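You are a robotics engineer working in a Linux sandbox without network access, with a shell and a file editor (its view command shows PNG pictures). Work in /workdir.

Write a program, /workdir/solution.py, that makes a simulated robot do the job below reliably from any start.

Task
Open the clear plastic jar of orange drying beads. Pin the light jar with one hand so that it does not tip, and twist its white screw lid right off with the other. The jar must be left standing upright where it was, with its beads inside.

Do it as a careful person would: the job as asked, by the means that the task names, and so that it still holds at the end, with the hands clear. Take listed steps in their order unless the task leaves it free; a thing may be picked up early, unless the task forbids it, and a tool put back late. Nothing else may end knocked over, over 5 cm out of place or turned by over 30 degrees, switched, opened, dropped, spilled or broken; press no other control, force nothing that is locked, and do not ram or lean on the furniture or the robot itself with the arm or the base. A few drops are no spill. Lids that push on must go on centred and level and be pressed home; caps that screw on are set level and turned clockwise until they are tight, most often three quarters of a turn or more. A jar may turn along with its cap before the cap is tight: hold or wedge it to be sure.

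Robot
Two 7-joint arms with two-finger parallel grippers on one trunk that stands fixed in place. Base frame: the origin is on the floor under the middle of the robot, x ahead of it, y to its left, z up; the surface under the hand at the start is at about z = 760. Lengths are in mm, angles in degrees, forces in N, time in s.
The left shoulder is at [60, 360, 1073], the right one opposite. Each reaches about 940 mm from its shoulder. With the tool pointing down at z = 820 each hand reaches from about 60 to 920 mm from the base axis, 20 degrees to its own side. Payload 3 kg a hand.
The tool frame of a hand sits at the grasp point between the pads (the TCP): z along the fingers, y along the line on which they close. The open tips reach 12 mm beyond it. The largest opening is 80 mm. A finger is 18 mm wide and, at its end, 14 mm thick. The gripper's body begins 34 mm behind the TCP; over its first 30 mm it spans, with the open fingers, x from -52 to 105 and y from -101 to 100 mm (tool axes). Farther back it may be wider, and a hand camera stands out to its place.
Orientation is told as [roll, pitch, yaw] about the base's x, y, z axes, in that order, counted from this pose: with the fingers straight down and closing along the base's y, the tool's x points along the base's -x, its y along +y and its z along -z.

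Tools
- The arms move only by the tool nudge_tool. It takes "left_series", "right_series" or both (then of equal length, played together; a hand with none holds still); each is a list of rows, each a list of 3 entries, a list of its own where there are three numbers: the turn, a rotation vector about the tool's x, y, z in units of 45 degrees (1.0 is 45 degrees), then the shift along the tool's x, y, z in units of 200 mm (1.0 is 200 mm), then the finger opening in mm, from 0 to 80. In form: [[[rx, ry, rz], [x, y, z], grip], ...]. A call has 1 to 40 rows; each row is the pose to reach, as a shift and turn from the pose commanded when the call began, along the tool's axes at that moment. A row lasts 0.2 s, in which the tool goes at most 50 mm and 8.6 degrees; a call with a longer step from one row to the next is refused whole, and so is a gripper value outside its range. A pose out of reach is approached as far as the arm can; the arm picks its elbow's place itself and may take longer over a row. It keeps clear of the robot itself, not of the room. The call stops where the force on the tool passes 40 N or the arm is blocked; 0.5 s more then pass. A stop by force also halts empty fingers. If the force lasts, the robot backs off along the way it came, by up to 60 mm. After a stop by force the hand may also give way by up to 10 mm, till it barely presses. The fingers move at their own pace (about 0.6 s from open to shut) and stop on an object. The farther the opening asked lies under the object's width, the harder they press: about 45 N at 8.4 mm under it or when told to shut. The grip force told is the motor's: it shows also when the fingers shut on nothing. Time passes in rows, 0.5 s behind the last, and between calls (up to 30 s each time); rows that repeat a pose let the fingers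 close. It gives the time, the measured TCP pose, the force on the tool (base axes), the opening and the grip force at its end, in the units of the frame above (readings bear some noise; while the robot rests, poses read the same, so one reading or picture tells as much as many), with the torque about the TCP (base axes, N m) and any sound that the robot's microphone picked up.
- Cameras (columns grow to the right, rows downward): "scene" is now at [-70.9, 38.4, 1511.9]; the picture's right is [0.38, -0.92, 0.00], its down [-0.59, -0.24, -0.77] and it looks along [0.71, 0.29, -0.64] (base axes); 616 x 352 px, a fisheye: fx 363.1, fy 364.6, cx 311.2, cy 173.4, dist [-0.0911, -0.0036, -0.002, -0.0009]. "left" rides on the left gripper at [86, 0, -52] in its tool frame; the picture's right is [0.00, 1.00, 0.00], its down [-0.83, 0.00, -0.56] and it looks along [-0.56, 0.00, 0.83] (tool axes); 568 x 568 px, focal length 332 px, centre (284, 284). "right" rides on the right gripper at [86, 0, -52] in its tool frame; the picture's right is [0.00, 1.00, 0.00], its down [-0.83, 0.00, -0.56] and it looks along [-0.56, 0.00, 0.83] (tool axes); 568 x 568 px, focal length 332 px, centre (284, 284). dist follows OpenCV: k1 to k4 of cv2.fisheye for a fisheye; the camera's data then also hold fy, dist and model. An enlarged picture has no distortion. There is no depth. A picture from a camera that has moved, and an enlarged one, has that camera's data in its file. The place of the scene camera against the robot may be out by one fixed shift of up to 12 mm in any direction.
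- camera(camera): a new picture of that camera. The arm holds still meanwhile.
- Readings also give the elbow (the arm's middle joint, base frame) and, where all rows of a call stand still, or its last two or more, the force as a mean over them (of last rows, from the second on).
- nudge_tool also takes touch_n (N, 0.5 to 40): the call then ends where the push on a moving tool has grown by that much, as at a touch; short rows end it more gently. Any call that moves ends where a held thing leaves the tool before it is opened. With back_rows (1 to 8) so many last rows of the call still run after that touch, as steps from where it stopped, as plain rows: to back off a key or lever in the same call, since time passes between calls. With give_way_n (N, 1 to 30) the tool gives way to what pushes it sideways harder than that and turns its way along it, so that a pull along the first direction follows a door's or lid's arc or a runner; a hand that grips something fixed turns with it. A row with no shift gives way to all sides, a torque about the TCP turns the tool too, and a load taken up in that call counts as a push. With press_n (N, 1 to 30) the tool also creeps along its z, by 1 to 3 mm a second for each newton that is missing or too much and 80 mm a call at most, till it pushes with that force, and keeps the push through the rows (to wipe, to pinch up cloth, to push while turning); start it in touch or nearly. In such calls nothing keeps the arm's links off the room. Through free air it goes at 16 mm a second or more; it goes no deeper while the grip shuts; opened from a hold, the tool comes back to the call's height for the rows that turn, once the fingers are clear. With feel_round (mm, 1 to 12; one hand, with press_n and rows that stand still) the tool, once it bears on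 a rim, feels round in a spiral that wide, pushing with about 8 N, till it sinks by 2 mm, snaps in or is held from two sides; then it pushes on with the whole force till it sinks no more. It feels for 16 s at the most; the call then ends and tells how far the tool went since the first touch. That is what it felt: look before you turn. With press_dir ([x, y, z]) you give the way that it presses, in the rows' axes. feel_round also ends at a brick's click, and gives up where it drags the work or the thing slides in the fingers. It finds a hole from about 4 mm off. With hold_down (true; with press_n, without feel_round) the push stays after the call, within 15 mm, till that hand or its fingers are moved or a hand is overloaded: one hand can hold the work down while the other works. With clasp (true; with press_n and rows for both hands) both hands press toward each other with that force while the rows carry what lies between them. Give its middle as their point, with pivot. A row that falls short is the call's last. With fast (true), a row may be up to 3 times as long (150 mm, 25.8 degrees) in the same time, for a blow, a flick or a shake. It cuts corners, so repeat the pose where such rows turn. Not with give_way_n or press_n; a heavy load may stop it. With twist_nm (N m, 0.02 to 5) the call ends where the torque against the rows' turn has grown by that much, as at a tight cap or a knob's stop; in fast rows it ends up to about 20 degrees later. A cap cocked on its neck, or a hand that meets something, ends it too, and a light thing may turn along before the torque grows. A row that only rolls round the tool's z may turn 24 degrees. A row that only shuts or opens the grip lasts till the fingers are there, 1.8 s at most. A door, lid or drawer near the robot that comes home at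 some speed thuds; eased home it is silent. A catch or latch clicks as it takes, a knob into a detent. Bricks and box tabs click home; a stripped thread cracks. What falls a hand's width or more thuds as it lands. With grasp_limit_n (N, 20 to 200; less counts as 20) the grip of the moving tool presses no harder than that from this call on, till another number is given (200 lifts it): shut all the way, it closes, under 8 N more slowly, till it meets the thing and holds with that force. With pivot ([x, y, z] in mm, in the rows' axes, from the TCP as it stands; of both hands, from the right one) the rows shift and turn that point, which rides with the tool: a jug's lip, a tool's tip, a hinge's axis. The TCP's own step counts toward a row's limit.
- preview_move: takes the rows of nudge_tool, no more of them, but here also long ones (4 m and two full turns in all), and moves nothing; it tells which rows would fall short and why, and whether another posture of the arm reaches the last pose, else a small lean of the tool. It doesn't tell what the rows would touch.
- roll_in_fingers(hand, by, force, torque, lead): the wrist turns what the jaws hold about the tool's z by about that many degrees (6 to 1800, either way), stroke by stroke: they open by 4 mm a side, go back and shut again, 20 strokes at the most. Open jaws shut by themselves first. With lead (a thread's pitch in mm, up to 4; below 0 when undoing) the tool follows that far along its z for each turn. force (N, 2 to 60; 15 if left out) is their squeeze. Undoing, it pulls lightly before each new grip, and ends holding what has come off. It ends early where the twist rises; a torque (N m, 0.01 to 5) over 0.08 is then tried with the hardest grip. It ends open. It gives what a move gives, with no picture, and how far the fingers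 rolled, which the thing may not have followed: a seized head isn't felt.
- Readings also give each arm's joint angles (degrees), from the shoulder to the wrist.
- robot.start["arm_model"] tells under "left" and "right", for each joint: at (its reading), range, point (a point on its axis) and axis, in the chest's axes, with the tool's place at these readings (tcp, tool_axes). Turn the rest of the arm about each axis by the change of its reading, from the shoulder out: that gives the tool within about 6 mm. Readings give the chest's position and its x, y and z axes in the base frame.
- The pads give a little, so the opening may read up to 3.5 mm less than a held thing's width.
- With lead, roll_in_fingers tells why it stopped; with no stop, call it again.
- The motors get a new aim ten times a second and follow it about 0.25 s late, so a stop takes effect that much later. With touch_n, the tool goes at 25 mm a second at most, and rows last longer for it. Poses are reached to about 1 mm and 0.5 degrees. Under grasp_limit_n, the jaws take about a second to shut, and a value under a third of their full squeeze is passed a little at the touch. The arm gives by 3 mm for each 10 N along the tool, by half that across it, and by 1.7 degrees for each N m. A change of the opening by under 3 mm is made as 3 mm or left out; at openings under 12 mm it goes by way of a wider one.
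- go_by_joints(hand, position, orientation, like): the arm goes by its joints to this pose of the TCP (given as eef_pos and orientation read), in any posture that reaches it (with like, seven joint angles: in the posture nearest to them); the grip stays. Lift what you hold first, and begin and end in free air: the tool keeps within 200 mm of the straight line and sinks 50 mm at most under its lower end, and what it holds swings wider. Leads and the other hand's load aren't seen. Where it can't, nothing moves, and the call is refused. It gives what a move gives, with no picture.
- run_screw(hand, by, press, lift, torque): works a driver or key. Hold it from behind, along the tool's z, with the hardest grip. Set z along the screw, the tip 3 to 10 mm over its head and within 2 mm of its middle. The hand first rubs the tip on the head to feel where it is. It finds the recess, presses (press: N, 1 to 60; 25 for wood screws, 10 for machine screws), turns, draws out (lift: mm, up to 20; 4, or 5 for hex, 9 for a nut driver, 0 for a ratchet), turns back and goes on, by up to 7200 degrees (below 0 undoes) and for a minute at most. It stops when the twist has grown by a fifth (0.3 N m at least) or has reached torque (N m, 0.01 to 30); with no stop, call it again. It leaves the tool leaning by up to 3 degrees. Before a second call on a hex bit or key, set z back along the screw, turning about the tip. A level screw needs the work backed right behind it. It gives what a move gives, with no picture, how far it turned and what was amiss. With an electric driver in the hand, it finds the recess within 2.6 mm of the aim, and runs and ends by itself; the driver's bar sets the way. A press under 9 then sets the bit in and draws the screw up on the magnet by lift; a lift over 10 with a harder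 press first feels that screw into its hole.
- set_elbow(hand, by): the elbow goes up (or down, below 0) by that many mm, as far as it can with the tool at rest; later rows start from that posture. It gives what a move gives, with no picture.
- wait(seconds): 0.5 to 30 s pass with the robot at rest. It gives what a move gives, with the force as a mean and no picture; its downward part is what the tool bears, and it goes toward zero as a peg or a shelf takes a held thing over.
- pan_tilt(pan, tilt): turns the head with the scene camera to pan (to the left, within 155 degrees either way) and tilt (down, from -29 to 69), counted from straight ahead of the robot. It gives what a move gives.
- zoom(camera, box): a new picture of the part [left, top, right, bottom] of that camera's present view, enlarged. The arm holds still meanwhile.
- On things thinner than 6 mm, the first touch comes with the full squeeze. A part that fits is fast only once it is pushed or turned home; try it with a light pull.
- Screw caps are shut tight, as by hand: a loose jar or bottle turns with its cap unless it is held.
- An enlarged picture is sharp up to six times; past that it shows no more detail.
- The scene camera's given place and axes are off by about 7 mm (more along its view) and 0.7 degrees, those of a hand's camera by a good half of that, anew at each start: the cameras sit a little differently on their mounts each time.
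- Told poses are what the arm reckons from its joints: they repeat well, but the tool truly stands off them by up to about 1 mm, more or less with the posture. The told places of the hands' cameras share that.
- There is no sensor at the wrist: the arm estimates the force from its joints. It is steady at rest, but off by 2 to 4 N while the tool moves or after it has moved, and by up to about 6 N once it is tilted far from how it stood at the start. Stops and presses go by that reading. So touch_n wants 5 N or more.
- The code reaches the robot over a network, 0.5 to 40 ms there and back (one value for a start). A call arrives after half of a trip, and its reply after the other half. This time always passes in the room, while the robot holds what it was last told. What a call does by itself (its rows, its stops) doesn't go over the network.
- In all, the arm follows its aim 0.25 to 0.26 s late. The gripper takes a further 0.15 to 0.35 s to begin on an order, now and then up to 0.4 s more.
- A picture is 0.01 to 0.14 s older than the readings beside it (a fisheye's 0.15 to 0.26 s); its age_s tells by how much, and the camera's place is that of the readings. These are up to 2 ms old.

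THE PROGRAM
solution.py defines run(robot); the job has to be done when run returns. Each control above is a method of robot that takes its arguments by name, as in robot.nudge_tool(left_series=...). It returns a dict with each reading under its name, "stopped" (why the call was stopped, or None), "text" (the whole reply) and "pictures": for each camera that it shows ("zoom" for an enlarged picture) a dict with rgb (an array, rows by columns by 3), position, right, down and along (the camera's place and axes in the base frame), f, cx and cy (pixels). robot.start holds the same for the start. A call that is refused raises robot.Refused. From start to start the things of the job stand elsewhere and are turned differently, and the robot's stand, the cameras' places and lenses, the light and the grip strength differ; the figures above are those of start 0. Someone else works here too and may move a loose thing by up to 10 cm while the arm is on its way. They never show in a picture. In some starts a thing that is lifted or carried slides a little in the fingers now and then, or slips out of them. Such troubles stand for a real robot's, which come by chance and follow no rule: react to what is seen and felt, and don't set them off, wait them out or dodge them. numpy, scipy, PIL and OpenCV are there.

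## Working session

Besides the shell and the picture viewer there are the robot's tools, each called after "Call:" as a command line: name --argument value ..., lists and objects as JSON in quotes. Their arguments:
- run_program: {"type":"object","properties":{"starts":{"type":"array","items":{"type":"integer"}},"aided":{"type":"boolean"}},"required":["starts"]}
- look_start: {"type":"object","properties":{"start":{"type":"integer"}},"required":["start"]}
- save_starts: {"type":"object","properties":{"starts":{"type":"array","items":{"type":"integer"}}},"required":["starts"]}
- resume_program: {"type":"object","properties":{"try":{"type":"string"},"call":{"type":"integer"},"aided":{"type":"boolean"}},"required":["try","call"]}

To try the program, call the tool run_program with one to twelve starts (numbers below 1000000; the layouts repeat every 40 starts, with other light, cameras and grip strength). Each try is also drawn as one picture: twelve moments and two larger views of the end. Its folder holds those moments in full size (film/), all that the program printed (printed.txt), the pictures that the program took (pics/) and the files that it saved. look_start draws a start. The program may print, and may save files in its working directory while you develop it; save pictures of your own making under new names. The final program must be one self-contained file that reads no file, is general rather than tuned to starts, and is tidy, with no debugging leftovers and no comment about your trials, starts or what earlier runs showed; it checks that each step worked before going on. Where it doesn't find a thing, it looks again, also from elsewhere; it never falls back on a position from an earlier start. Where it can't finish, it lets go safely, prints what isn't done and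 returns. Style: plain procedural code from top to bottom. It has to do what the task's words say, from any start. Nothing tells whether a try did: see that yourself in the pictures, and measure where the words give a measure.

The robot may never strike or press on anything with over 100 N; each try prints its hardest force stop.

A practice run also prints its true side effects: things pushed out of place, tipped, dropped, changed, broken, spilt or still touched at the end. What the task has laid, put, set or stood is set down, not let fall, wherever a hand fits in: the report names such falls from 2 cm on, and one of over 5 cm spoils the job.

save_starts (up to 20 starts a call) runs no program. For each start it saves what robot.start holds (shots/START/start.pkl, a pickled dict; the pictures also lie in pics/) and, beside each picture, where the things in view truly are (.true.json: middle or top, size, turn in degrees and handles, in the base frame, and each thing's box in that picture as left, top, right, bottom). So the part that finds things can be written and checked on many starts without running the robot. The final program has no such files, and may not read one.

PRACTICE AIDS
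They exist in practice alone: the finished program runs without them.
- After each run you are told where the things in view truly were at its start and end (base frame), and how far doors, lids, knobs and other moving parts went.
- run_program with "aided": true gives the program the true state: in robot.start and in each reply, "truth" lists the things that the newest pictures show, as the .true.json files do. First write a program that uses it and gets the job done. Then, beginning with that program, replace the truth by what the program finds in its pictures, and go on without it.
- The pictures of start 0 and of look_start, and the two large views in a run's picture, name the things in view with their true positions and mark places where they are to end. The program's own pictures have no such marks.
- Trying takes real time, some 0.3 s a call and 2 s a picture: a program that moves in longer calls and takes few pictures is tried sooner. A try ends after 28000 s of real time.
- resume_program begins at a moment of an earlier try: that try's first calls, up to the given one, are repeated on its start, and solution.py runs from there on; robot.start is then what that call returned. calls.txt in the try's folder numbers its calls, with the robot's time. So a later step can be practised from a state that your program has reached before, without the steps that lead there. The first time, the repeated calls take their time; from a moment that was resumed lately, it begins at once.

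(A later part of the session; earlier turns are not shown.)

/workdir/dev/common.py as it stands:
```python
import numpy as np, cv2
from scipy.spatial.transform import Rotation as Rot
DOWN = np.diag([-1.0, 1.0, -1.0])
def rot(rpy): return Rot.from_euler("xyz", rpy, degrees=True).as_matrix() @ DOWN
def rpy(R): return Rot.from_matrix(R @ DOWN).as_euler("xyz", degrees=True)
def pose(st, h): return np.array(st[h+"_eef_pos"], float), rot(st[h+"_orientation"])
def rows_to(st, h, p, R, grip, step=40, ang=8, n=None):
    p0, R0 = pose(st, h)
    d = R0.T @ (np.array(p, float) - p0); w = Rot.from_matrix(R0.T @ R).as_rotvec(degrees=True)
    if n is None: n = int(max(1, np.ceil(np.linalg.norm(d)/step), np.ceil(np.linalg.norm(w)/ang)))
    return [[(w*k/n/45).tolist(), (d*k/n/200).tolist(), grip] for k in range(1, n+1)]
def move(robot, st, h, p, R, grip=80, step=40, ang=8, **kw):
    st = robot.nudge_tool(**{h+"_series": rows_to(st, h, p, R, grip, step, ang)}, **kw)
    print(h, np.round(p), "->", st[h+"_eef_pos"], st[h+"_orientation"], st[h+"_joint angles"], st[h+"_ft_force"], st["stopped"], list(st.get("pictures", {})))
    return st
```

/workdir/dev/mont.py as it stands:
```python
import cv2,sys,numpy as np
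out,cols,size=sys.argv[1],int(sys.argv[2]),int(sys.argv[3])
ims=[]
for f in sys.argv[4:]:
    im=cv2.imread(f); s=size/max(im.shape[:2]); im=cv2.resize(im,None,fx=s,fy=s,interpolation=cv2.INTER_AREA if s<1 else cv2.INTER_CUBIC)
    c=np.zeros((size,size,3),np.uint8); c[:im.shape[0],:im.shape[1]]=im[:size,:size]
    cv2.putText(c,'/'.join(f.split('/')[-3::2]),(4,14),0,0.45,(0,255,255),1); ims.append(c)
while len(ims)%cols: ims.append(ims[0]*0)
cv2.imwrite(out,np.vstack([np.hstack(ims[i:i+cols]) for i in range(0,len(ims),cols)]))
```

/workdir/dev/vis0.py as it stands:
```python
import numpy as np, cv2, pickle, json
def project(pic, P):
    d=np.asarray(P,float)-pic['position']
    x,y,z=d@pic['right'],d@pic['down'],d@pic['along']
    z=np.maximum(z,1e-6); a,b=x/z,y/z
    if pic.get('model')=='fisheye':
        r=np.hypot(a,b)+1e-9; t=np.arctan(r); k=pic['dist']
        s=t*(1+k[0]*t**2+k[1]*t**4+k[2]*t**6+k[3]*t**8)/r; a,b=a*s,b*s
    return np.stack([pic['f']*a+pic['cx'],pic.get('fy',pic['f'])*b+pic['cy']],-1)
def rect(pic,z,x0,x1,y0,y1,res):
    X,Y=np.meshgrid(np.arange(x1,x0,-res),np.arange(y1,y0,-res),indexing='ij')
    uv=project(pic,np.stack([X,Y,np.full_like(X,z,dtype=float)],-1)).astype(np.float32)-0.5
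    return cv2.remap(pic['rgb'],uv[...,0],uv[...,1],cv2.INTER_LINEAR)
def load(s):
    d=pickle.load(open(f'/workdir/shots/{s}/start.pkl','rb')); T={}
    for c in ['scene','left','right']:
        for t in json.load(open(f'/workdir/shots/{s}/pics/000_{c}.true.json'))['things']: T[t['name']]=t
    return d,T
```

```bash
cd /workdir; cat > dev/cond.py <<'E'
import sys,re
t=open(sys.argv[1]).read()
t=re.sub(r"\n   >> \w+ joints allow[^\n]*","",t)
t=re.sub(r"\n   left \[([^\]]*)\] \[[^\]]*\]",r" L[\1]",t); t=re.sub(r"\n   right \[([^\]]*)\] \[[^\]]*\]",r" R[\1]",t)
print(t.replace(" stop None","").replace(", "," "))
E
python3 dev/cond.py runs/006_start0/printed.txt | head -52 | cut -c1-210
```

```text
<class 'list'> [{'name': 'desiccant jar' 'centre': [585.0 2.0 814.0] 'size': [68.0 68.0 108.0] 'yaw': -20.0 'tilt': 0 'foot_top_z': [760.0 868.0]} {'name': 'lid' 'centre': [585.0 2.0 864.0] 'size': [58.0 57.0 1
right [584.   1. 983.] -> [584.3 0.9 982.1] [0.1 -29.9 59.9] [9.8 14.3 25.5 124.9 25.1 16.7 -49.3] [-0.8 -0.1 0.3] None []
joints 6.9  L[557.9 103.2 972.6] F[-1.6 -2.3 -0.8] T[-0.1 -0.66 0.37] w80.0 g0.0  R[584.3 0.6 982.4] F[-2.1 0.0 0.4] T[-0.07 0.03 -0.18] w80.0 g0.2
[-12.8 16.0 22.9 136.7 108.1 72.0 24.6]
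left [558. 103. 823.] -> [557.9 103.4 822.6] [-5.4 88.1 99.7] [-10.5 40.6 18.7 127.3 106.1 72.6 9.3] [-0.8 -2.7 -1.5] None []
left [584.   7. 819.] -> [583.0 7.4 819.1] [10.7 87.9 115.9] [-2.9 46.4 23.3 117.2 113.7 64.8 10.0] [-1.7 -1.7 -1.7] None []
at jar 10.9  L[583.0 7.4 819.1] F[-1.7 -1.7 -1.7] T[-0.18 -0.67 0.41] w80.0 g0.1  R[584.4 0.7 982.3] F[-1.4 0.3 0.4] T[-0.08 0.08 -0.2] w80.0 g0.0
held 13.1  L[583.2 7.3 819.3] F[-0.6 -1.9 -1.5] T[-0.18 -0.66 0.31] w66.7 g30.5  R[584.4 0.7 982.3] F[-1.4 0.3 0.3] T[-0.08 0.06 -0.2] w80.0 g0.0
right [584.   1. 869.] -> [584.9 0.9 870.1] [-0.1 -30.1 60.3] [8.5 29.5 28.0 124.5 25.6 2.6 -55.5] [-1.1 0.5 -0.1] None []
at lid 15.2  L[583.1 7.4 819.3] F[-1.3 -1.2 -0.1] T[-0.13 -0.58 0.3] w66.7 g31.0  R[584.9 0.9 870.1] F[-1.1 0.5 -0.1] T[-0.14 -0.08 -0.08] w80.0 g0.0
grip 17.6  L[583.7 6.6 819.3] F[0.3 -4.4 -1.5] T[-0.05 -0.65 0.49] w66.7 g30.5  R[584.0 1.0 869.1] F[-1.9 3.1 -0.2] T[-0.06 0.14 -0.15] w56.2 g31.0
turn 0 -104 18.7  L[584.3 6.6 819.4] F[1.2 -4.7 -0.9] T[0.13 -0.61 0.95] w66.7 g30.3  R[584.8 1.0 869.2] F[-1.7 3.3 0.0] T[-0.08 0.17 -0.82] w56.2 g31.2
turn 0 -72 20.0  L[583.9 6.5 819.2] F[1.5 -5.6 -1.2] T[0.09 -0.56 0.69] w66.7 g30.9  R[584.9 0.7 869.4] F[-3.7 2.4 0.5] T[-0.22 -0.13 -0.26] w56.2 g31.5
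turn 0 -32 21.5  L[584.1 6.9 819.2] F[2.9 -5.3 -1.7] T[-0.2 -0.55 0.43] w66.7 g30.0  R[585.3 1.4 869.8] F[-5.3 0.1 3.8] T[-0.13 0.16 -0.4] w56.2 g30.9
pull 22.6  L[584.0 6.8 820.4] F[1.5 -3.1 1.8] T[-0.11 -0.6 0.43] w66.7 g30.8  R[585.5 1.3 871.0] F[-4.0 -0.3 -5.3] T[-0.06 0.06 -0.38] w56.2 g31.6
open 25.9  L[583.1 7.1 819.2] F[-1.9 -3.1 -1.3] T[-0.16 -0.6 0.54] w66.7 g30.8  R[585.3 2.0 869.7] F[0.5 -1.0 -1.2] T[-0.08 0.15 -0.29] w72.2 g0.0
grip 30.9  L[584.0 6.7 819.3] F[1.8 -4.6 -1.4] T[-0.01 -0.72 0.42] w66.7 g30.0  R[584.3 1.2 868.6] F[-3.3 2.2 2.7] T[-0.17 0.22 -0.14] w56.9 g30.7
turn 1 -104 32.0  L[584.1 6.5 819.3] F[2.4 -5.4 -1.8] T[-0.06 -0.68 0.43] w66.7 g30.8  R[584.5 0.9 868.8] F[-2.8 1.7 1.7] T[-0.02 0.18 -0.12] w56.9 g30.9
turn 1 -72 33.4  L[584.3 6.3 819.3] F[1.9 -5.5 -1.4] T[-0.05 -0.58 0.53] w66.7 g30.5  R[585.2 0.8 869.4] F[-4.8 2.1 1.0] T[0.08 0.09 -0.37] w56.9 g30.4
turn 1 -32 34.9  L[584.3 6.8 819.4] F[3.7 -3.7 -1.4] T[-0.21 -0.53 0.45] w66.7 g30.4  R[586.2 1.5 869.9] F[-5.4 0.0 3.8] T[-0.1 -0.03 -0.1] w56.9 g31.4
pull 36.0  L[584.4 6.7 820.2] F[2.0 -3.4 1.6] T[-0.23 -0.3 0.52] w66.7 g30.6  R[586.0 1.2 870.8] F[-4.7 0.1 -3.6] T[0.03 -0.35 -0.27] w56.9 g30.7
open 39.1  L[583.1 6.9 819.1] F[-0.9 -2.3 -0.2] T[-0.14 -0.69 0.36] w66.7 g30.6  R[585.2 2.0 869.6] F[-1.5 -0.8 0.5] T[-0.1 -0.15 -0.22] w71.8 g0.0
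grip 43.7  L[584.6 6.6 819.4] F[2.0 -4.6 -1.0] T[-0.09 -0.46 0.62] w66.7 g30.8  R[585.3 0.3 868.8] F[-5.5 2.7 1.6] T[-0.04 -0.02 -0.24] w56.9 g31.4
turn 2 -104 44.6  L[584.5 6.6 819.4] F[2.0 -3.5 -0.6] T[0.0 -0.51 0.5] w66.7 g30.7  R[585.3 0.2 869.0] F[-5.5 2.7 0.0] T[-0.15 -0.09 -0.34] w56.9 g30.8
turn 2 -72 46.0  L[584.6 6.6 819.4] F[3.1 -4.3 -1.1] T[-0.1 -0.34 0.45] w66.7 g30.5  R[586.1 0.6 869.2] F[-5.7 3.2 2.4] T[0.12 -0.16 -0.33] w56.9 g31.5
turn 2 -32 47.6  L[584.8 6.6 819.4] F[3.7 -4.2 -1.7] T[-0.22 -0.38 0.42] w66.7 g30.5  R[586.7 1.0 869.6] F[-7.5 0.0 3.6] T[0.34 -0.27 -0.4] w56.9 g31.1
pull 48.7  L[584.6 6.4 820.1] F[3.0 -4.3 0.6] T[-0.29 -0.31 0.37] w66.7 g30.5  R[586.8 0.8 870.3] F[-5.4 -0.3 -2.5] T[0.36 -0.37 -0.43] w56.9 g31.4
open 51.8  L[583.2 7.1 819.2] F[-0.8 -2.9 -0.8] T[-0.07 -0.67 0.3] w66.7 g30.5  R[585.8 1.3 869.3] F[0.1 -1.4 0.1] T[-0.05 -0.12 -0.31] w71.8 g0.1
grip 57.0  L[584.2 6.9 819.5] F[3.2 -5.0 -0.5] T[0.05 -0.61 0.32] w66.7 g30.2  R[585.2 1.0 868.7] F[-4.2 2.6 0.4] T[0.17 0.17 -0.16] w56.9 g31.7
turn 3 -104 58.0  L[584.1 6.6 819.6] F[2.2 -5.2 -1.6] T[0.04 -0.59 0.47] w66.7 g30.4  R[585.5 0.0 868.6] F[-4.4 3.0 0.8] T[-0.13 0.02 -0.2] w56.9 g31.4
turn 3 -72 59.3  L[584.4 7.0 819.6] F[3.6 -4.1 -1.6] T[-0.11 -0.48 0.38] w66.7 g30.5  R[586.5 0.5 868.7] F[-5.5 2.1 2.8] T[-0.05 0.01 -0.2] w56.9 g31.2
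turn 3 -32 60.8  L[584.6 7.2 819.5] F[3.8 -4.6 -2.0] T[-0.29 -0.43 0.34] w66.7 g30.0  R[586.9 1.1 868.8] F[-5.6 -1.0 4.4] T[-0.08 -0.19 -0.32] w56.9 g31.0
pull 61.9  L[584.4 7.2 819.6] F[1.3 -3.3 -1.1] T[-0.06 -0.38 0.5] w66.7 g30.7  R[587.1 0.7 871.2] F[-5.5 1.4 -1.9] T[-0.25 -0.18 -0.46] w56.9 g31.6
open 65.2  L[583.0 7.0 819.6] F[-1.1 -3.3 -0.3] T[-0.16 -0.68 0.31] w66.7 g30.6  R[586.6 0.7 869.3] F[0.2 -1.6 -1.0] T[-0.07 -0.03 -0.35] w72.2 g0.1
grip 69.8  L[583.9 6.7 819.4] F[0.4 -4.4 0.0] T[-0.05 -0.6 0.49] w66.7 g30.5  R[585.9 1.0 868.6] F[-3.7 2.0 1.8] T[0.08 -0.01 -0.1] w57.3 g31.0
turn 4 -104 70.8  L[584.1 6.6 819.5] F[0.7 -3.7 -1.0] T[-0.1 -0.54 0.49] w66.7 g30.6  R[586.0 0.9 868.7] F[-4.3 2.6 3.8] T[-0.33 0.1 -0.13] w57.3 g31.1
turn 4 -72 72.1  L[584.3 6.6 819.5] F[3.2 -5.0 -0.7] T[-0.17 -0.31 0.43] w66.7 g30.6  R[586.4 0.7 868.5] F[-7.5 2.1 2.7] T[0.04 -0.08 -0.29] w57.3 g32.0
turn 4 -32 73.6  L[584.7 6.9 819.5] F[5.3 -5.1 -1.4] T[-0.2 -0.29 0.31] w66.7 g30.0  R[586.6 0.9 868.4] F[-7.7 0.3 3.2] T[-0.17 -0.08 -0.34] w57.3 g31.8
pull 74.7  L[584.2 6.9 819.5] F[3.1 -3.7 -0.4] T[0.02 -0.32 0.39] w66.7 g30.6  R[587.1 0.6 870.8] F[-5.3 1.2 -1.2] T[-0.32 -0.21 -0.47] w57.3 g31.1
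open 78.0  L[583.1 7.1 819.1] F[-1.6 -2.8 -0.5] T[0.0 -0.59 0.43] w67.1 g31.0  R[585.9 1.0 868.7] F[0.1 -0.9 -0.2] T[-0.23 -0.02 -0.28] w72.5 g0.1
grip 82.8  L[583.7 6.9 819.3] F[0.9 -3.4 -1.0] T[0.0 -0.5 0.47] w67.1 g30.5  R[586.6 0.1 868.2] F[-3.1 1.5 0.0] T[-0.07 -0.17 -0.21] w57.3 g31.6
turn 5 -104 83.8  L[583.9 6.9 819.4] F[2.2 -3.2 -0.5] T[0.08 -0.4 0.35] w67.1 g30.6  R[586.8 0.2 868.3] F[-3.9 1.7 0.0] T[-0.12 -0.15 -0.23] w57.3 g31.4
turn 5 -72 85.1  L[584.1 6.9 819.4] F[3.0 -3.9 -0.7] T[-0.09 -0.38 0.35] w67.1 g31.6  R[586.9 0.4 868.6] F[-5.4 0.7 0.2] T[0.02 0.06 -0.41] w57.3 g31.4
turn 5 -32 86.7  L[584.9 7.0 819.5] F[4.6 -4.2 -0.7] T[-0.08 -0.36 0.42] w67.1 g30.8  R[587.7 0.8 868.7] F[-8.7 1.8 0.6] T[-0.32 -0.2 -0.23] w57.3 g31.5
pull 87.8  L[584.5 7.0 819.5] F[3.3 -3.0 -0.7] T[-0.04 -0.37 0.45] w67.1 g31.2  R[587.8 1.2 871.0] F[-6.1 0.2 -2.0] T[-0.21 -0.18 -0.33] w57.3 g31.7
open 90.9  L[583.1 7.3 819.0] F[-1.0 -2.0 -1.3] T[-0.08 -0.63 0.37] w66.7 g30.4  R[587.1 0.7 869.3] F[-1.7 -1.7 0.0] T[-0.15 -0.2 -0.16] w72.2 g0.0
grip 95.8  L[583.4 6.9 818.6] F[0.2 -3.9 -2.3] T[-0.09 -0.63 0.51] w66.7 g30.6  R[586.0 0.6 868.4] F[-1.7 0.5 1.3] T[-0.07 0.1 -0.1] w57.3 g30.9
turn 6 -104 96.8  L[583.8 6.9 818.7] F[0.9 -3.1 -1.2] T[-0.05 -0.55 0.54] w66.7 g30.5  R[586.3 0.8 868.6] F[-3.0 0.3 0.1] T[-0.02 0.05 0.03] w57.3 g31.1
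turn 6 -72 98.2  L[584.1 6.9 818.9] F[1.9 -3.0 -1.8] T[-0.1 -0.51 0.48] w66.7 g30.3  R[586.7 0.9 868.9] F[-4.6 0.6 0.4] T[-0.14 0.01 -0.36] w57.3 g30.5
turn 6 -32 99.7  L[584.5 7.3 818.5] F[3.3 -3.1 -1.7] T[-0.11 -0.43 0.47] w66.7 g30.5  R[587.0 1.6 868.7] F[-5.9 -0.4 2.8] T[-0.12 -0.13 -0.26] w57.3 g30.7
pull 100.8  L[584.2 7.4 819.2] F[3.3 -2.3 -0.8] T[-0.02 -0.42 0.39] w66.7 g30.8  R[587.7 0.8 871.8] F[-4.9 -1.9 -0.6] T[-0.18 -0.16 -0.37] w57.3 g30.8
open 104.1  L[583.3 7.1 818.8] F[-1.1 -3.2 -1.4] T[-0.12 -0.6 0.42] w67.1 g31.6  R[587.1 1.1 868.6] F[-1.1 -1.0 -0.2] T[-0.24 -0.09 -0.31] w72.5 g0.1
```

View /workdir/runs/006_start0/film.png

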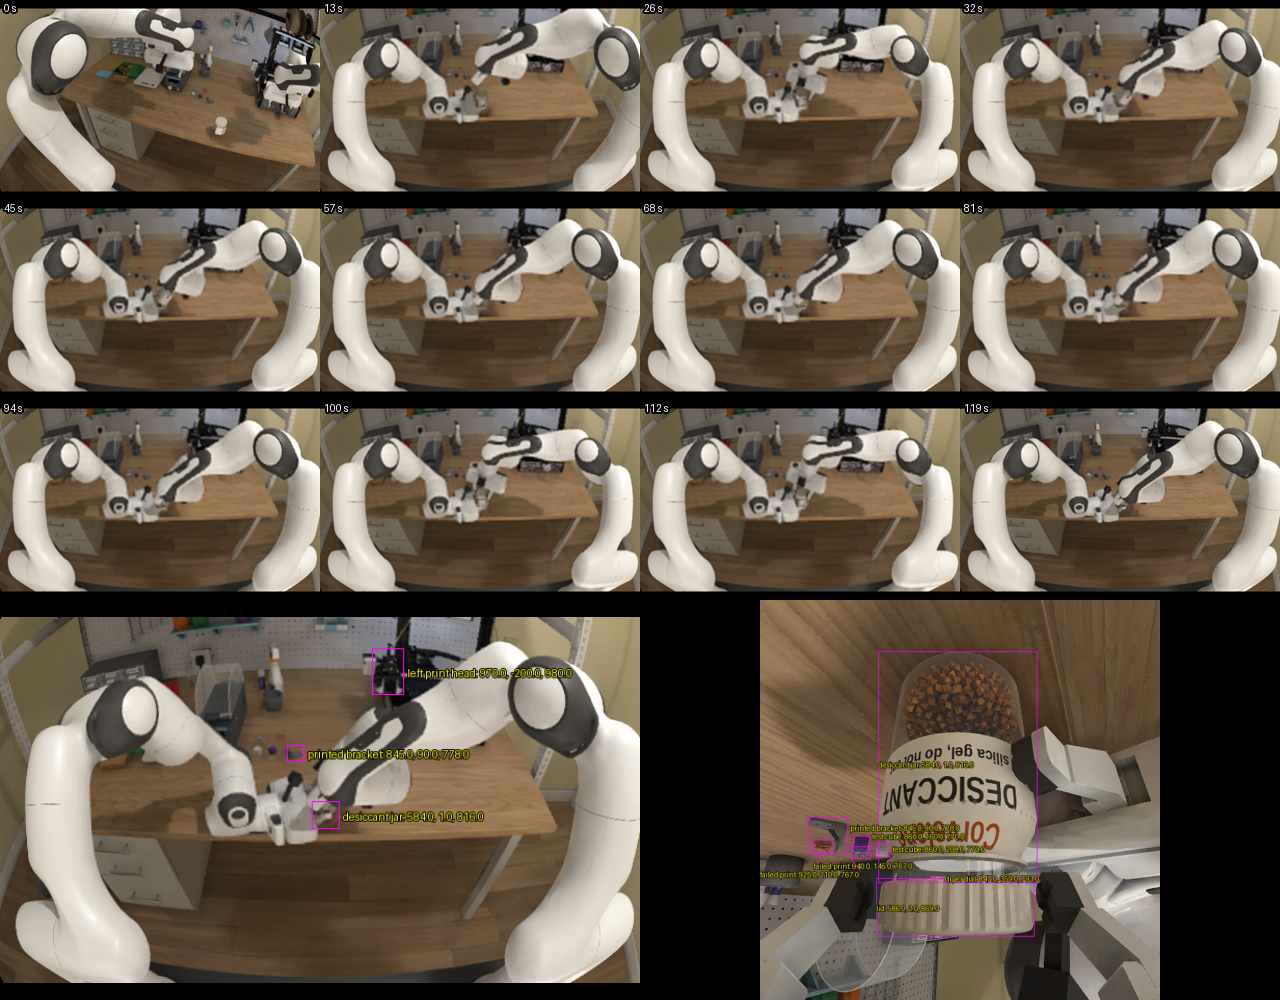

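```bash
cd /workdir; ls runs/006_start0/pics/*.png | xargs -n1 basename | tr '\n' ' '; python3 dev/mont.py /tmp/a.png 4 420 $(ls runs/006_start0/pics/*.png | tail -n +4 | head -16)
```

```text
000_left.png 000_right.png 000_scene.png 006_left.png 007_right.png 009_left.png 012_left.png 013_right.png 016_left.png 017_right.png 018_zoom.png 023_zoom.png 025_left.png 036_left.png 047_left.png 058_left.png 070_left.png 081_left.png 092_left.png 103_left.png 
```

View /tmp/a.png

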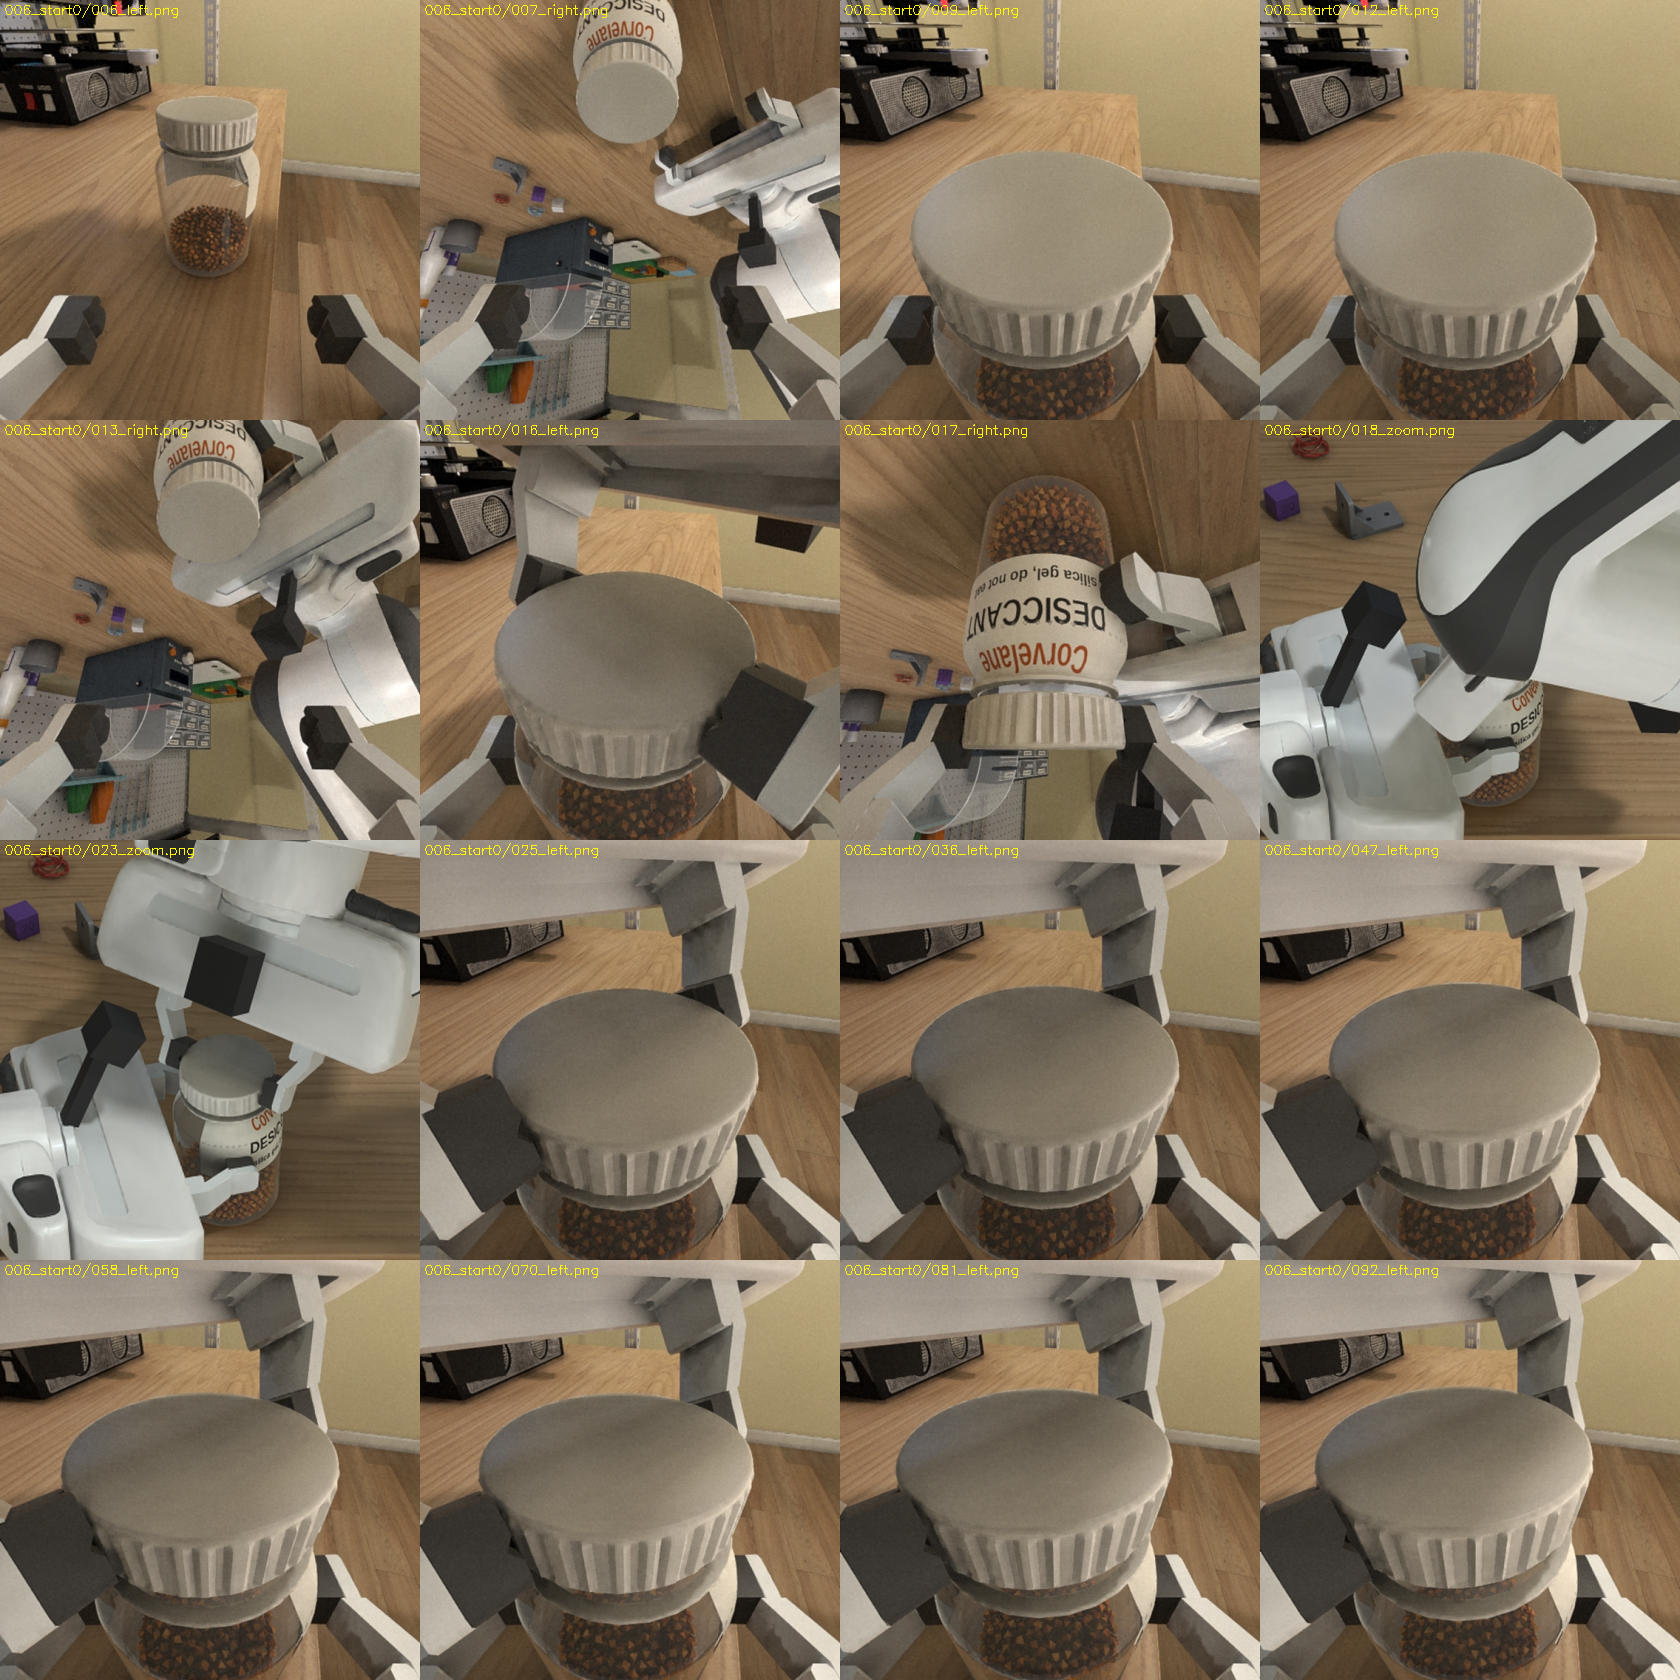

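```bash
cd /workdir/dev; cat > cover.py <<'E'
from kin import *
from vis0 import load
def span(p,R,side):
    S=np.array([60,360*side,1073.]); v=p-207*R[:,2]-S; u=v-(v@R[:,2])*R[:,2]
    return np.linalg.norm(v-88*u/np.linalg.norm(u))
def hold(xy,side,beta):
    sd=np.degrees(np.arctan2(360-side*xy[1],60-xy[0]))%360
    az=side*(sd-beta); R=rot([0,88,az]); return np.r_[xy,819]-5*R[:,2],R,az
def lid(xy,lam,al):
    R=rot([0,-al,lam-180]); return np.r_[xy,868]-3*R[:,2],R
J=[np.array(load(s)[1]['desiccant jar']['centre'][:2]) for s in range(40)]
for al,win,stroke,beta,lim in [(30,55,60,30,700),(30,55,60,45,700),(33,60,60,40,705),(33,60,45,40,705)]:
  for both in (0,1):
    out=[]
    for j in J:
        near=1 if j[1]>0 else -1
        res=None
        for sh in range(0,400,10):
          for side in ([near,-near] if both and sh==0 else [near]):
            d=np.array([560,0])-j; xy=j+sh*d/np.linalg.norm(d)
            for b in (beta,30,22):
                p,R,az=hold(xy,side,b)
                if span(p,R,side)>lim: continue
                ok=[l for l in np.arange(-win,win+1,5) if span(*lid(xy,az+180+l,al),-side)<lim]
                if len(ok)>=stroke/5+1: res=sh; break
            if res is not None: break
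          if res is not None: break
        out.append(res)
    print(al,win,stroke,beta,'both' if both else 'near',sum(o==0 for o in out),[o for o in out if o!=0])
E
python3 cover.py
```

```text
30 55 60 30 near 22 [100, 30, 70, 100, 150, 160, 70, 70, 10, 70, 100, 140, 60, 10, 70, 30, 150, 130]
30 55 60 30 both 31 [100, 70, 100, 150, 160, 70, 140, 60, 150]
30 55 60 45 near 25 [80, 10, 40, 70, 120, 130, 50, 50, 50, 80, 110, 40, 40, 130, 100]
30 55 60 45 both 33 [80, 40, 70, 120, 130, 110, 130]
33 60 60 40 near 26 [70, 40, 70, 120, 130, 40, 50, 40, 70, 110, 40, 40, 120, 100]
33 60 60 40 both 33 [70, 40, 70, 120, 130, 110, 120]
33 60 45 40 near 26 [40, 10, 40, 90, 100, 10, 20, 20, 50, 80, 10, 10, 100, 70]
33 60 45 40 both 35 [10, 90, 100, 80, 100]
```

```bash
cd /workdir/dev; python3 - <<'E'
from vis0 import *
from common import *
ims=[];offs=[]
for s in range(40):
    d,T=load(s)
    for h in ('left','right'):
        p,R=pose(d,h); pic=d['pictures'][h]
        offs.append(np.r_[R.T@(pic['position']-p),R.T@pic['along'],pic['f']])
        if s in (3,8,14) : 
            im=pic['rgb']; ims.append(cv2.resize(np.hstack([im[370:520,40:170],im[370:520,398:528]]),None,fx=2.5,fy=2.5,interpolation=cv2.INTER_CUBIC))
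offs=np.array(offs); print(offs.mean(0).round(3),offs.std(0).round(3))
cv2.imwrite('/tmp/a.png',np.vstack([np.hstack(ims[i:i+2]) for i in (0,2,4)])[...,::-1])
E
```

```text
[ 8.6379e+01  1.1000e-02 -5.2304e+01 -5.6200e-01 -0.0000e+00  8.2700e-01
  3.3220e+02] [0.743 0.658 0.167 0.001 0.001 0.    0.   ]
```

View /tmp/a.png

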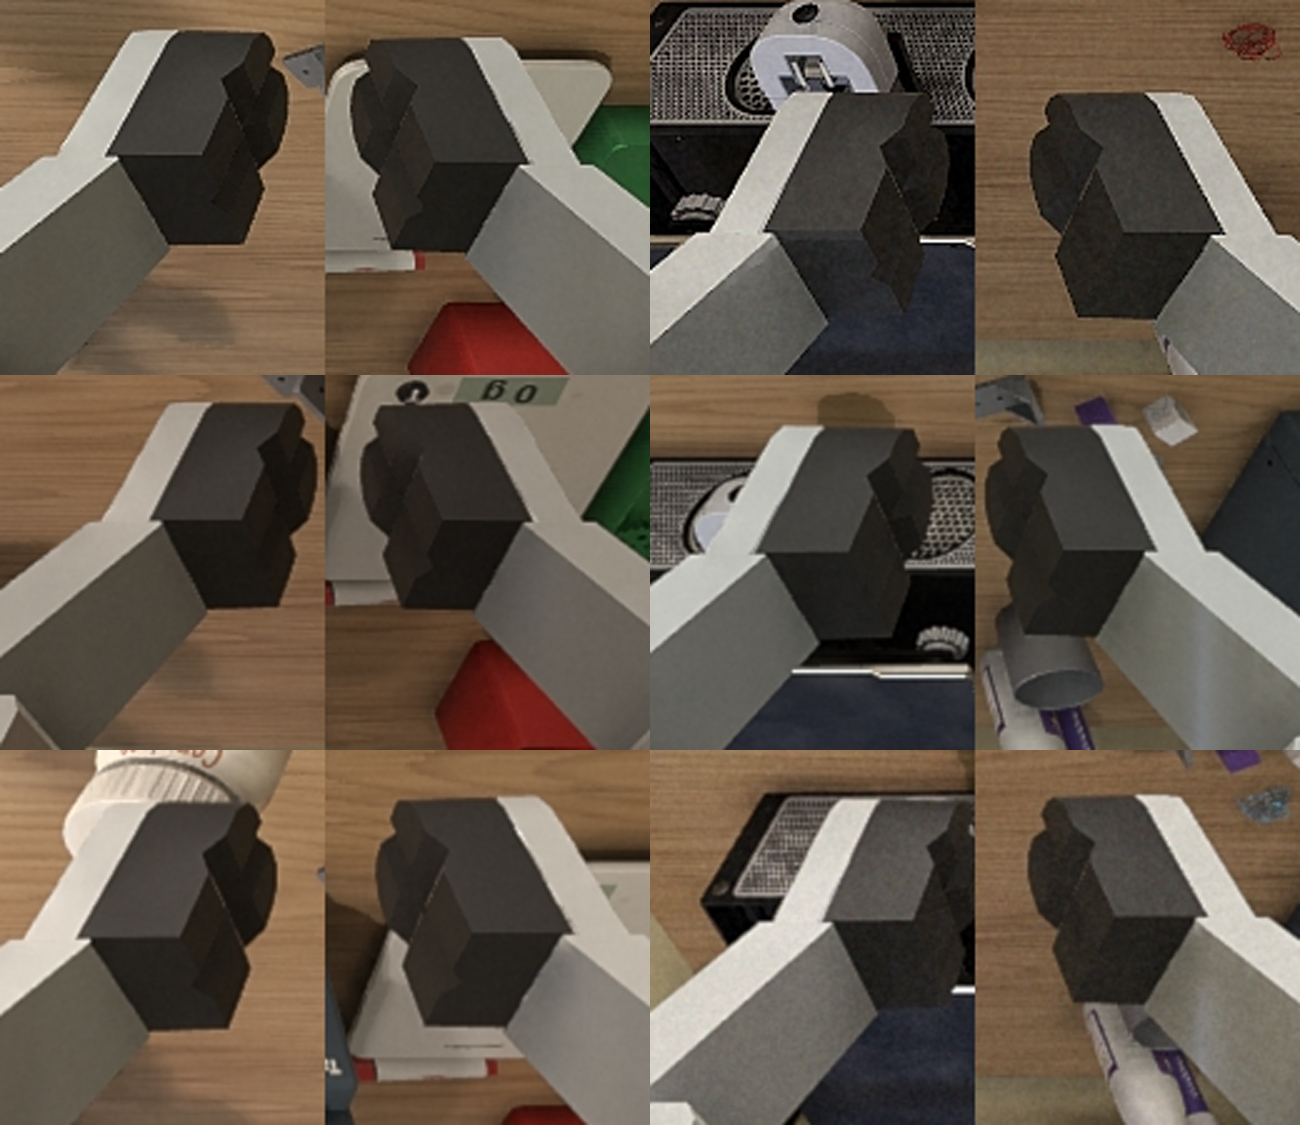

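```bash
cd /workdir; cat dev/common.py > solution.py; cat >> solution.py <<'E'
import pickle
def run(robot):
    st = robot.start
    jar = None
    for t in st["truth"]:
        if t["name"]=="desiccant jar": jar=np.array(t["centre"][:2])
    tg={"left":[470,400,1070],"right":[470,-400,1070]}
    st = robot.nudge_tool(**{h+"_series": rows_to(st,h,tg[h],rot([0,0,0]),80,n=12) for h in tg})
    r = robot.pan_tilt(pan=0, tilt=44)
    out={}
    r = robot.zoom(camera="scene", box=[140,3,480,343]); out["scene"]=r
    if jar is None: jar=np.array([t["centre"][:2] for t in r["truth"] if t["name"]=="desiccant jar"][0])
    side = 1 if jar[1]>0 else -1; h="left" if side>0 else "right"
    sd=np.degrees(np.arctan2(360-side*jar[1],60-jar[0]))%360
    az=side*(sd-35); R=rot([0,88,az]); p=np.r_[jar,819]-5*R[:,2]
    st = robot.go_by_joints(hand=h, position=(p-130*R[:,2]+[0,0,190]).tolist(), orientation=rpy(R).tolist(), like=[-5,25,15,120,115,75,15])
    print(jar, az, st[h+"_joint angles"])
    st = move(robot, st, h, p-110*R[:,2]+[0,0,90], R)
    out["look"]=robot.camera(camera=h); out["look_st"]=st; out["hand"]=h; out["jar"]=jar
    st = move(robot, st, h, p-65*R[:,2], R, step=25)
    out["near"]=robot.camera(camera=h); out["near_st"]=st
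    pickle.dump(out,open("data.pkl","wb"))
E
```

```text
(no output)
```

Call:
run_program --starts '[1,5,11,34]' --aided true

```text
start 1: the program ran to its end; ended at 11 s after 8 calls; force stops 0; side effects: none; picture: runs/007_start1/film.png
truly, at the start (base frame, mm): desiccant jar middle [810.0, -58.0, 814.0], turned -40.0 degrees; lid middle [810.0, -58.0, 864.0], turned -40.0 degrees; left hot end fan middle [976.0, -200.0, 970.0], turned to 0.0 degrees (shut 0.0, open 360.0); front left levelling wheel middle [990.0, -313.0, 875.0], turned to 0.0 degrees (shut -1080.0, open 1080.0); printer start button middle [979.0, -250.0, 869.0], slid to -0.0 (shut 0.0, open 2.0); menu knob middle [979.0, -250.0, 865.0], turned to 0.0 degrees (shut 0.0, open 280.0)
truly, at the end (base frame, mm): desiccant jar middle [810.0, -58.0, 814.0], turned -40.0 degrees; lid middle [810.0, -58.0, 864.0], turned -40.0 degrees; light bar switch middle [992.0, -232.0, 803.0], turned to 13.0 degrees (shut -13.0, open 13.0); menu knob middle [979.0, -250.0, 865.0], turned to 0.0 degrees (shut 0.0, open 280.0); printer start button middle [979.0, -250.0, 869.0], slid to -0.0 (shut 0.0, open 2.0); printed bracket middle [895.0, 90.0, 778.0], turned -66.0 degrees; left hot end fan middle [976.0, -200.0, 970.0], turned to 0.0 degrees (shut 0.0, open 360.0); printer power switch middle [1032.0, -232.0, 803.0], turned to 13.0 degrees (shut -13.0, open 13.0); front left levelling wheel middle [990.0, -313.0, 875.0], turned to 0.0 degrees (shut -1080.0, open 1080.0); left print head middle [1020.0, -200.0, 980.0], slid to 0.0 (shut 0.0, open 290.0); test cube middle [910.0, 160.0, 770.0], turned -56.0 degrees; white feed tension screw middle [1025.0, -169.0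, 1036.0], turned to 0.0 degrees (shut -1440.0, open 1080.0); white feed release lever middle [1025.0, -182.0, 1034.0], turned to -0.0 degrees (shut 0.0, open 18.0); failed print middle [990.0, 145.0, 767.0], turned -90.0 degrees; test cube middle [910.0, 208.0, 770.0], turned -39.0 degrees; failed print middle [975.0, 210.0, 767.0], turned -90.0 degrees
truly, parts that move: left hot end fan turns from 0 (shut) to 360 (open) degrees: 0 at the start, 0 to 0 on the way, 0 at the end; front left levelling wheel turns from -1080 (shut) to 1080 (open) degrees: 0 at the start, 0 to 0 on the way, 0 at the end; printer start button slides from 0 (shut) to 2 (open) mm: -0 at the start, -0 to -0 on the way, -0 at the end; menu knob turns from 0 (shut) to 280 (open) degrees: 0 at the start, 0 to 0 on the way, 0 at the end; left print head slides from 0 (shut) to 290 (open) mm: 0 at the start, 0 to 0 on the way, 0 at the end; white feed release lever turns from 0 (shut) to 18 (open) degrees: -0 at the start, -0 to -0 on the way, -0 at the end; white feed tension screw turns from -1440 (shut) to 1080 (open) degrees: 0 at the start, 0 to 0 on the way, 0 at the end; light bar switch turns from -13 (shut) to 13 (open) degrees: 13 at the start, 13 to 13 on the way, 13 at the end
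[810. -58.] -123.06699731482374 [-9.5, 25.9, 16.0, 113.0, 115.5, 59.5, 33.2]
right [ 747. -154.  913.] -> [747.5, -155.1, 912.0] [0.9, 88.1, -122.0] [-7.7, 39.9, 15.4, 106.6, 117.3, 61.2, 24.7] [2.8, -0.5, 0.5] None []
right [ 772. -117.  821.] -> [771.2, -117.0, 821.7] [-1.2, 88.1, -124.4] [-3.5, 55.6, 15.2, 93.2, 119.0, 59.8, 20.5] [4.7, 1.1, 1.2] None []

start 5: the program ran to its end; ended at 11 s after 8 calls; force stops 0; side effects: none; picture: runs/007_start5/film.png
truly, at the start (base frame, mm): desiccant jar middle [654.0, 177.0, 814.0], turned 34.0 degrees; lid middle [654.0, 177.0, 864.0], turned 34.0 degrees; dryer dial middle [847.0, 359.0, 793.0], turned to 0.0 degrees (shut 0.0, open 120.0); spool scale tare button middle [844.0, 480.0, 779.0], slid to -0.0 (shut 0.0, open 2.0); dryer start key middle [852.0, 307.0, 793.0], slid to -0.0 (shut 0.0, open 2.0); printed bracket middle [845.0, 90.0, 778.0], turned -66.0 degrees
truly, at the end (base frame, mm): desiccant jar middle [654.0, 177.0, 814.0], turned 34.0 degrees; lid middle [654.0, 177.0, 864.0], turned 34.0 degrees; dryer start key middle [852.0, 307.0, 793.0], slid to -0.0 (shut 0.0, open 2.0); test cube middle [860.0, 208.0, 770.0], turned -39.0 degrees; test cube middle [860.0, 160.0, 770.0], turned -56.0 degrees; dryer dial middle [847.0, 359.0, 793.0], turned to 0.0 degrees (shut 0.0, open 120.0); printed bracket middle [845.0, 90.0, 778.0], turned -66.0 degrees; failed print middle [925.0, 210.0, 767.0], turned -90.0 degrees; spool scale tare button middle [844.0, 480.0, 779.0], slid to -0.0 (shut 0.0, open 2.0); failed print middle [940.0, 145.0, 767.0], turned -90.0 degrees; filament dryer middle [991.0, 340.0, 821.0], turned -90.0 degrees; dryer lid middle [1002.0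, 340.0, 949.0], turned to -0.0 degrees (shut 0.0, open 128.0); spool scale middle [930.0, 535.0, 769.0], turned -90.0 degrees
truly, parts that move: dryer dial turns from 0 (shut) to 120 (open) degrees: 0 at the start, 0 to 0 on the way, 0 at the end; spool scale tare button slides from 0 (shut) to 2 (open) mm: -0 at the start, -0 to -0 on the way, -0 at the end; dryer start key slides from 0 (shut) to 2 (open) mm: -0 at the start, -0 to -0 on the way, -0 at the end; dryer lid turns from 0 (shut) to 128 (open) degrees: -0 at the start, -0 to -0 on the way, -0 at the end
[654. 177.] 127.8769389595821 [-6.8, 1.6, -2.8, 147.7, 114.0, 74.4, 27.7]
left [583. 268. 913.] -> [583.7, 268.1, 912.8] [4.4, 88.0, 132.2] [-6.4, 19.6, -1.7, 142.1, 118.1, 79.6, 16.6] [0.7, 1.9, -1.4] None []
left [611. 232. 821.] -> [611.2, 232.9, 821.9] [4.2, 88.0, 132.0] [-4.5, 37.2, 1.0, 131.1, 123.1, 81.0, 9.6] [-1.0, 2.2, 0.5] None []

start 11: the program ran to its end; ended at 11 s after 8 calls; force stops 0; side effects: none; picture: runs/007_start11/film.png
truly, at the start (base frame, mm): desiccant jar middle [749.0, 252.0, 814.0], turned 166.0 degrees; lid middle [749.0, 252.0, 864.0], turned 166.0 degrees; printed bracket middle [845.0, 90.0, 778.0], turned -66.0 degrees; left hot end fan middle [927.0, -200.0, 970.0], turned to 0.0 degrees (shut 0.0, open 360.0); test cube middle [860.0, 160.0, 770.0], turned -56.0 degrees; left print head middle [971.0, -200.0, 980.0], slid to 0.0 (shut 0.0, open 290.0); test cube middle [860.0, 208.0, 770.0], turned -39.0 degrees; failed print middle [940.0, 145.0, 767.0], turned -90.0 degrees; front left levelling wheel middle [940.0, -313.0, 875.0], turned to 0.0 degrees (shut -1080.0, open 1080.0); dryer start key middle [852.0, 307.0,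 793.0], slid to -0.0 (shut 0.0, open 2.0)
truly, at the end (base frame, mm): desiccant jar middle [749.0, 252.0, 814.0], turned 166.0 degrees; lid middle [749.0, 252.0, 864.0], turned 166.0 degrees; dryer start key middle [852.0, 307.0, 793.0], slid to -0.0 (shut 0.0, open 2.0); dryer dial middle [847.0, 359.0, 793.0], turned to 0.0 degrees (shut 0.0, open 120.0); test cube middle [860.0, 208.0, 770.0], turned -39.0 degrees; test cube middle [860.0, 160.0, 770.0], turned -56.0 degrees; spool scale tare button middle [844.0, 480.0, 779.0], slid to -0.0 (shut 0.0, open 2.0); failed print middle [925.0, 210.0, 767.0], turned -90.0 degrees; printed bracket middle [845.0, 90.0, 778.0], turned -66.0 degrees; filament dryer middle [991.0, 340.0, 821.0], turned -90.0 degrees; failed print middle [940.0, 145.0, 767.0], turned -90.0 degrees; dryer lid middle [1002.0, 340.0, 949.0], turned to -0.0 degrees (shut 0.0, open 128.0); spool scale middle [930.0, 535.0, 769.0], turned -90.0 degrees; marker pen middle [1070.0, 500.0, 769.0], turned -86.0 degrees
truly, parts that move: left hot end fan turns from 0 (shut) to 360 (open) degrees: 0 at the start, 0 to 0 on the way, 0 at the end; left print head slides from 0 (shut) to 290 (open) mm: 0 at the start, 0 to 0 on the way, 0 at the end; front left levelling wheel turns from -1080 (shut) to 1080 (open) degrees: 0 at the start, 0 to 0 on the way, 0 at the end; dryer start key slides from 0 (shut) to 2 (open) mm: -0 at the start, -0 to -0 on the way, -0 at the end; dryer dial turns from 0 (shut) to 120 (open) degrees: 0 at the start, 0 to 0 on the way, 0 at the end; spool scale tare button slides from 0 (shut) to 2 (open) mm: -0 at the start, -0 to -0 on the way, -0 at the end; dryer lid turns from 0 (shut) to 128 (open) degrees: -0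 at the start, -0 to -0 on the way, -0 at the end
[749. 252.] 136.09143871007737 [-19.2, 11.0, 6.4, 134.7, 116.5, 69.4, 29.7]
left [666. 332. 913.] -> [666.0, 331.5, 913.9] [-1.4, 88.3, 134.9] [-18.3, 26.7, 6.6, 129.2, 120.1, 72.8, 19.2] [5.1, 3.4, 6.2] None []
left [699. 301. 821.] -> [698.8, 301.0, 820.9] [0.2, 88.2, 136.5] [-15.4, 43.5, 7.7, 117.4, 123.4, 72.8, 13.1] [2.9, 4.9, 6.6] None []

start 34: the program ran to its end; ended at 10 s after 8 calls; force stops 0; side effects: none; picture: runs/007_start34/film.png
truly, at the start (base frame, mm): desiccant jar middle [818.0, 152.0, 814.0], turned -90.0 degrees; lid middle [818.0, 152.0, 864.0], turned -90.0 degrees; dryer dial middle [897.0, 309.0, 793.0], turned to 0.0 degrees (shut 0.0, open 120.0); dryer start key middle [902.0, 257.0, 793.0], slid to -0.0 (shut 0.0, open 2.0); spool scale tare button middle [894.0, 430.0, 779.0], slid to -0.0 (shut 0.0, open 2.0)
truly, at the end (base frame, mm): desiccant jar middle [818.0, 152.0, 814.0], turned -90.0 degrees; lid middle [818.0, 152.0, 864.0], turned -90.0 degrees; dryer start key middle [902.0, 257.0, 793.0], slid to -0.0 (shut 0.0, open 2.0); test cube middle [910.0, 158.0, 770.0], turned -39.0 degrees; dryer dial middle [897.0, 309.0, 793.0], turned to 0.0 degrees (shut 0.0, open 120.0); test cube middle [910.0, 110.0, 770.0], turned -56.0 degrees; printed bracket middle [895.0, 40.0, 778.0], turned -66.0 degrees; failed print middle [975.0, 160.0, 767.0], turned -90.0 degrees; filament dryer middle [1041.0, 290.0, 821.0], turned -90.0 degrees; failed print middle [990.0, 95.0, 767.0], turned -90.0 degrees; spool scale tare button middle [894.0, 430.0, 779.0], slid to -0.0 (shut 0.0, open 2.0); dryer lid middle [1052.0, 290.0, 949.0], turned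 to -0.0 degrees (shut 0.0, open 128.0); spool scale middle [980.0, 485.0, 769.0], turned -90.0 degrees; desiccant pot middle [1185.0, 135.0, 790.0], turned -90.0 degrees; marker pen middle [1120.0, 450.0, 769.0], turned -86.0 degrees
truly, parts that move: dryer dial turns from 0 (shut) to 120 (open) degrees: 0 at the start, 0 to 0 on the way, 0 at the end; dryer start key slides from 0 (shut) to 2 (open) mm: -0 at the start, -0 to -0 on the way, -0 at the end; spool scale tare button slides from 0 (shut) to 2 (open) mm: -0 at the start, -0 to -0 on the way, -0 at the end; dryer lid turns from 0 (shut) to 128 (open) degrees: -0 at the start, -0 to -0 on the way, -0 at the end
[818. 152.] 129.655376692982 [-17.3, 22.8, 16.2, 117.8, 116.2, 61.1, 31.8]
left [745. 240. 913.] -> [744.4, 239.7, 913.1] [8.0, 88.2, 137.5] [-15.5, 37.1, 15.5, 111.6, 117.9, 63.0, 23.3] [-0.7, 1.5, 3.8] None []
left [773. 206. 821.] -> [773.2, 206.6, 821.5] [-1.8, 87.9, 127.9] [-11.2, 53.0, 15.1, 98.4, 119.5, 61.6, 18.5] [-0.2, 2.5, 3.9] None []
```

```bash
cd /workdir; ls runs/007_start1; python3 dev/mont.py /tmp/a.png 4 400 $(for s in 1 5 11 34; do ls runs/007_start$s/pics/*zoom.png; done) $(for s in 1 5 11 34; do ls runs/007_start$s/pics/*.png | tail -2 | head -1; done)  $(for s in 1 5 11 34; do ls runs/007_start$s/pics/*.png | tail -1; done)
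```

```text
calls.txt
data.pkl
film
film.png
pics
printed.txt
solution.py
```

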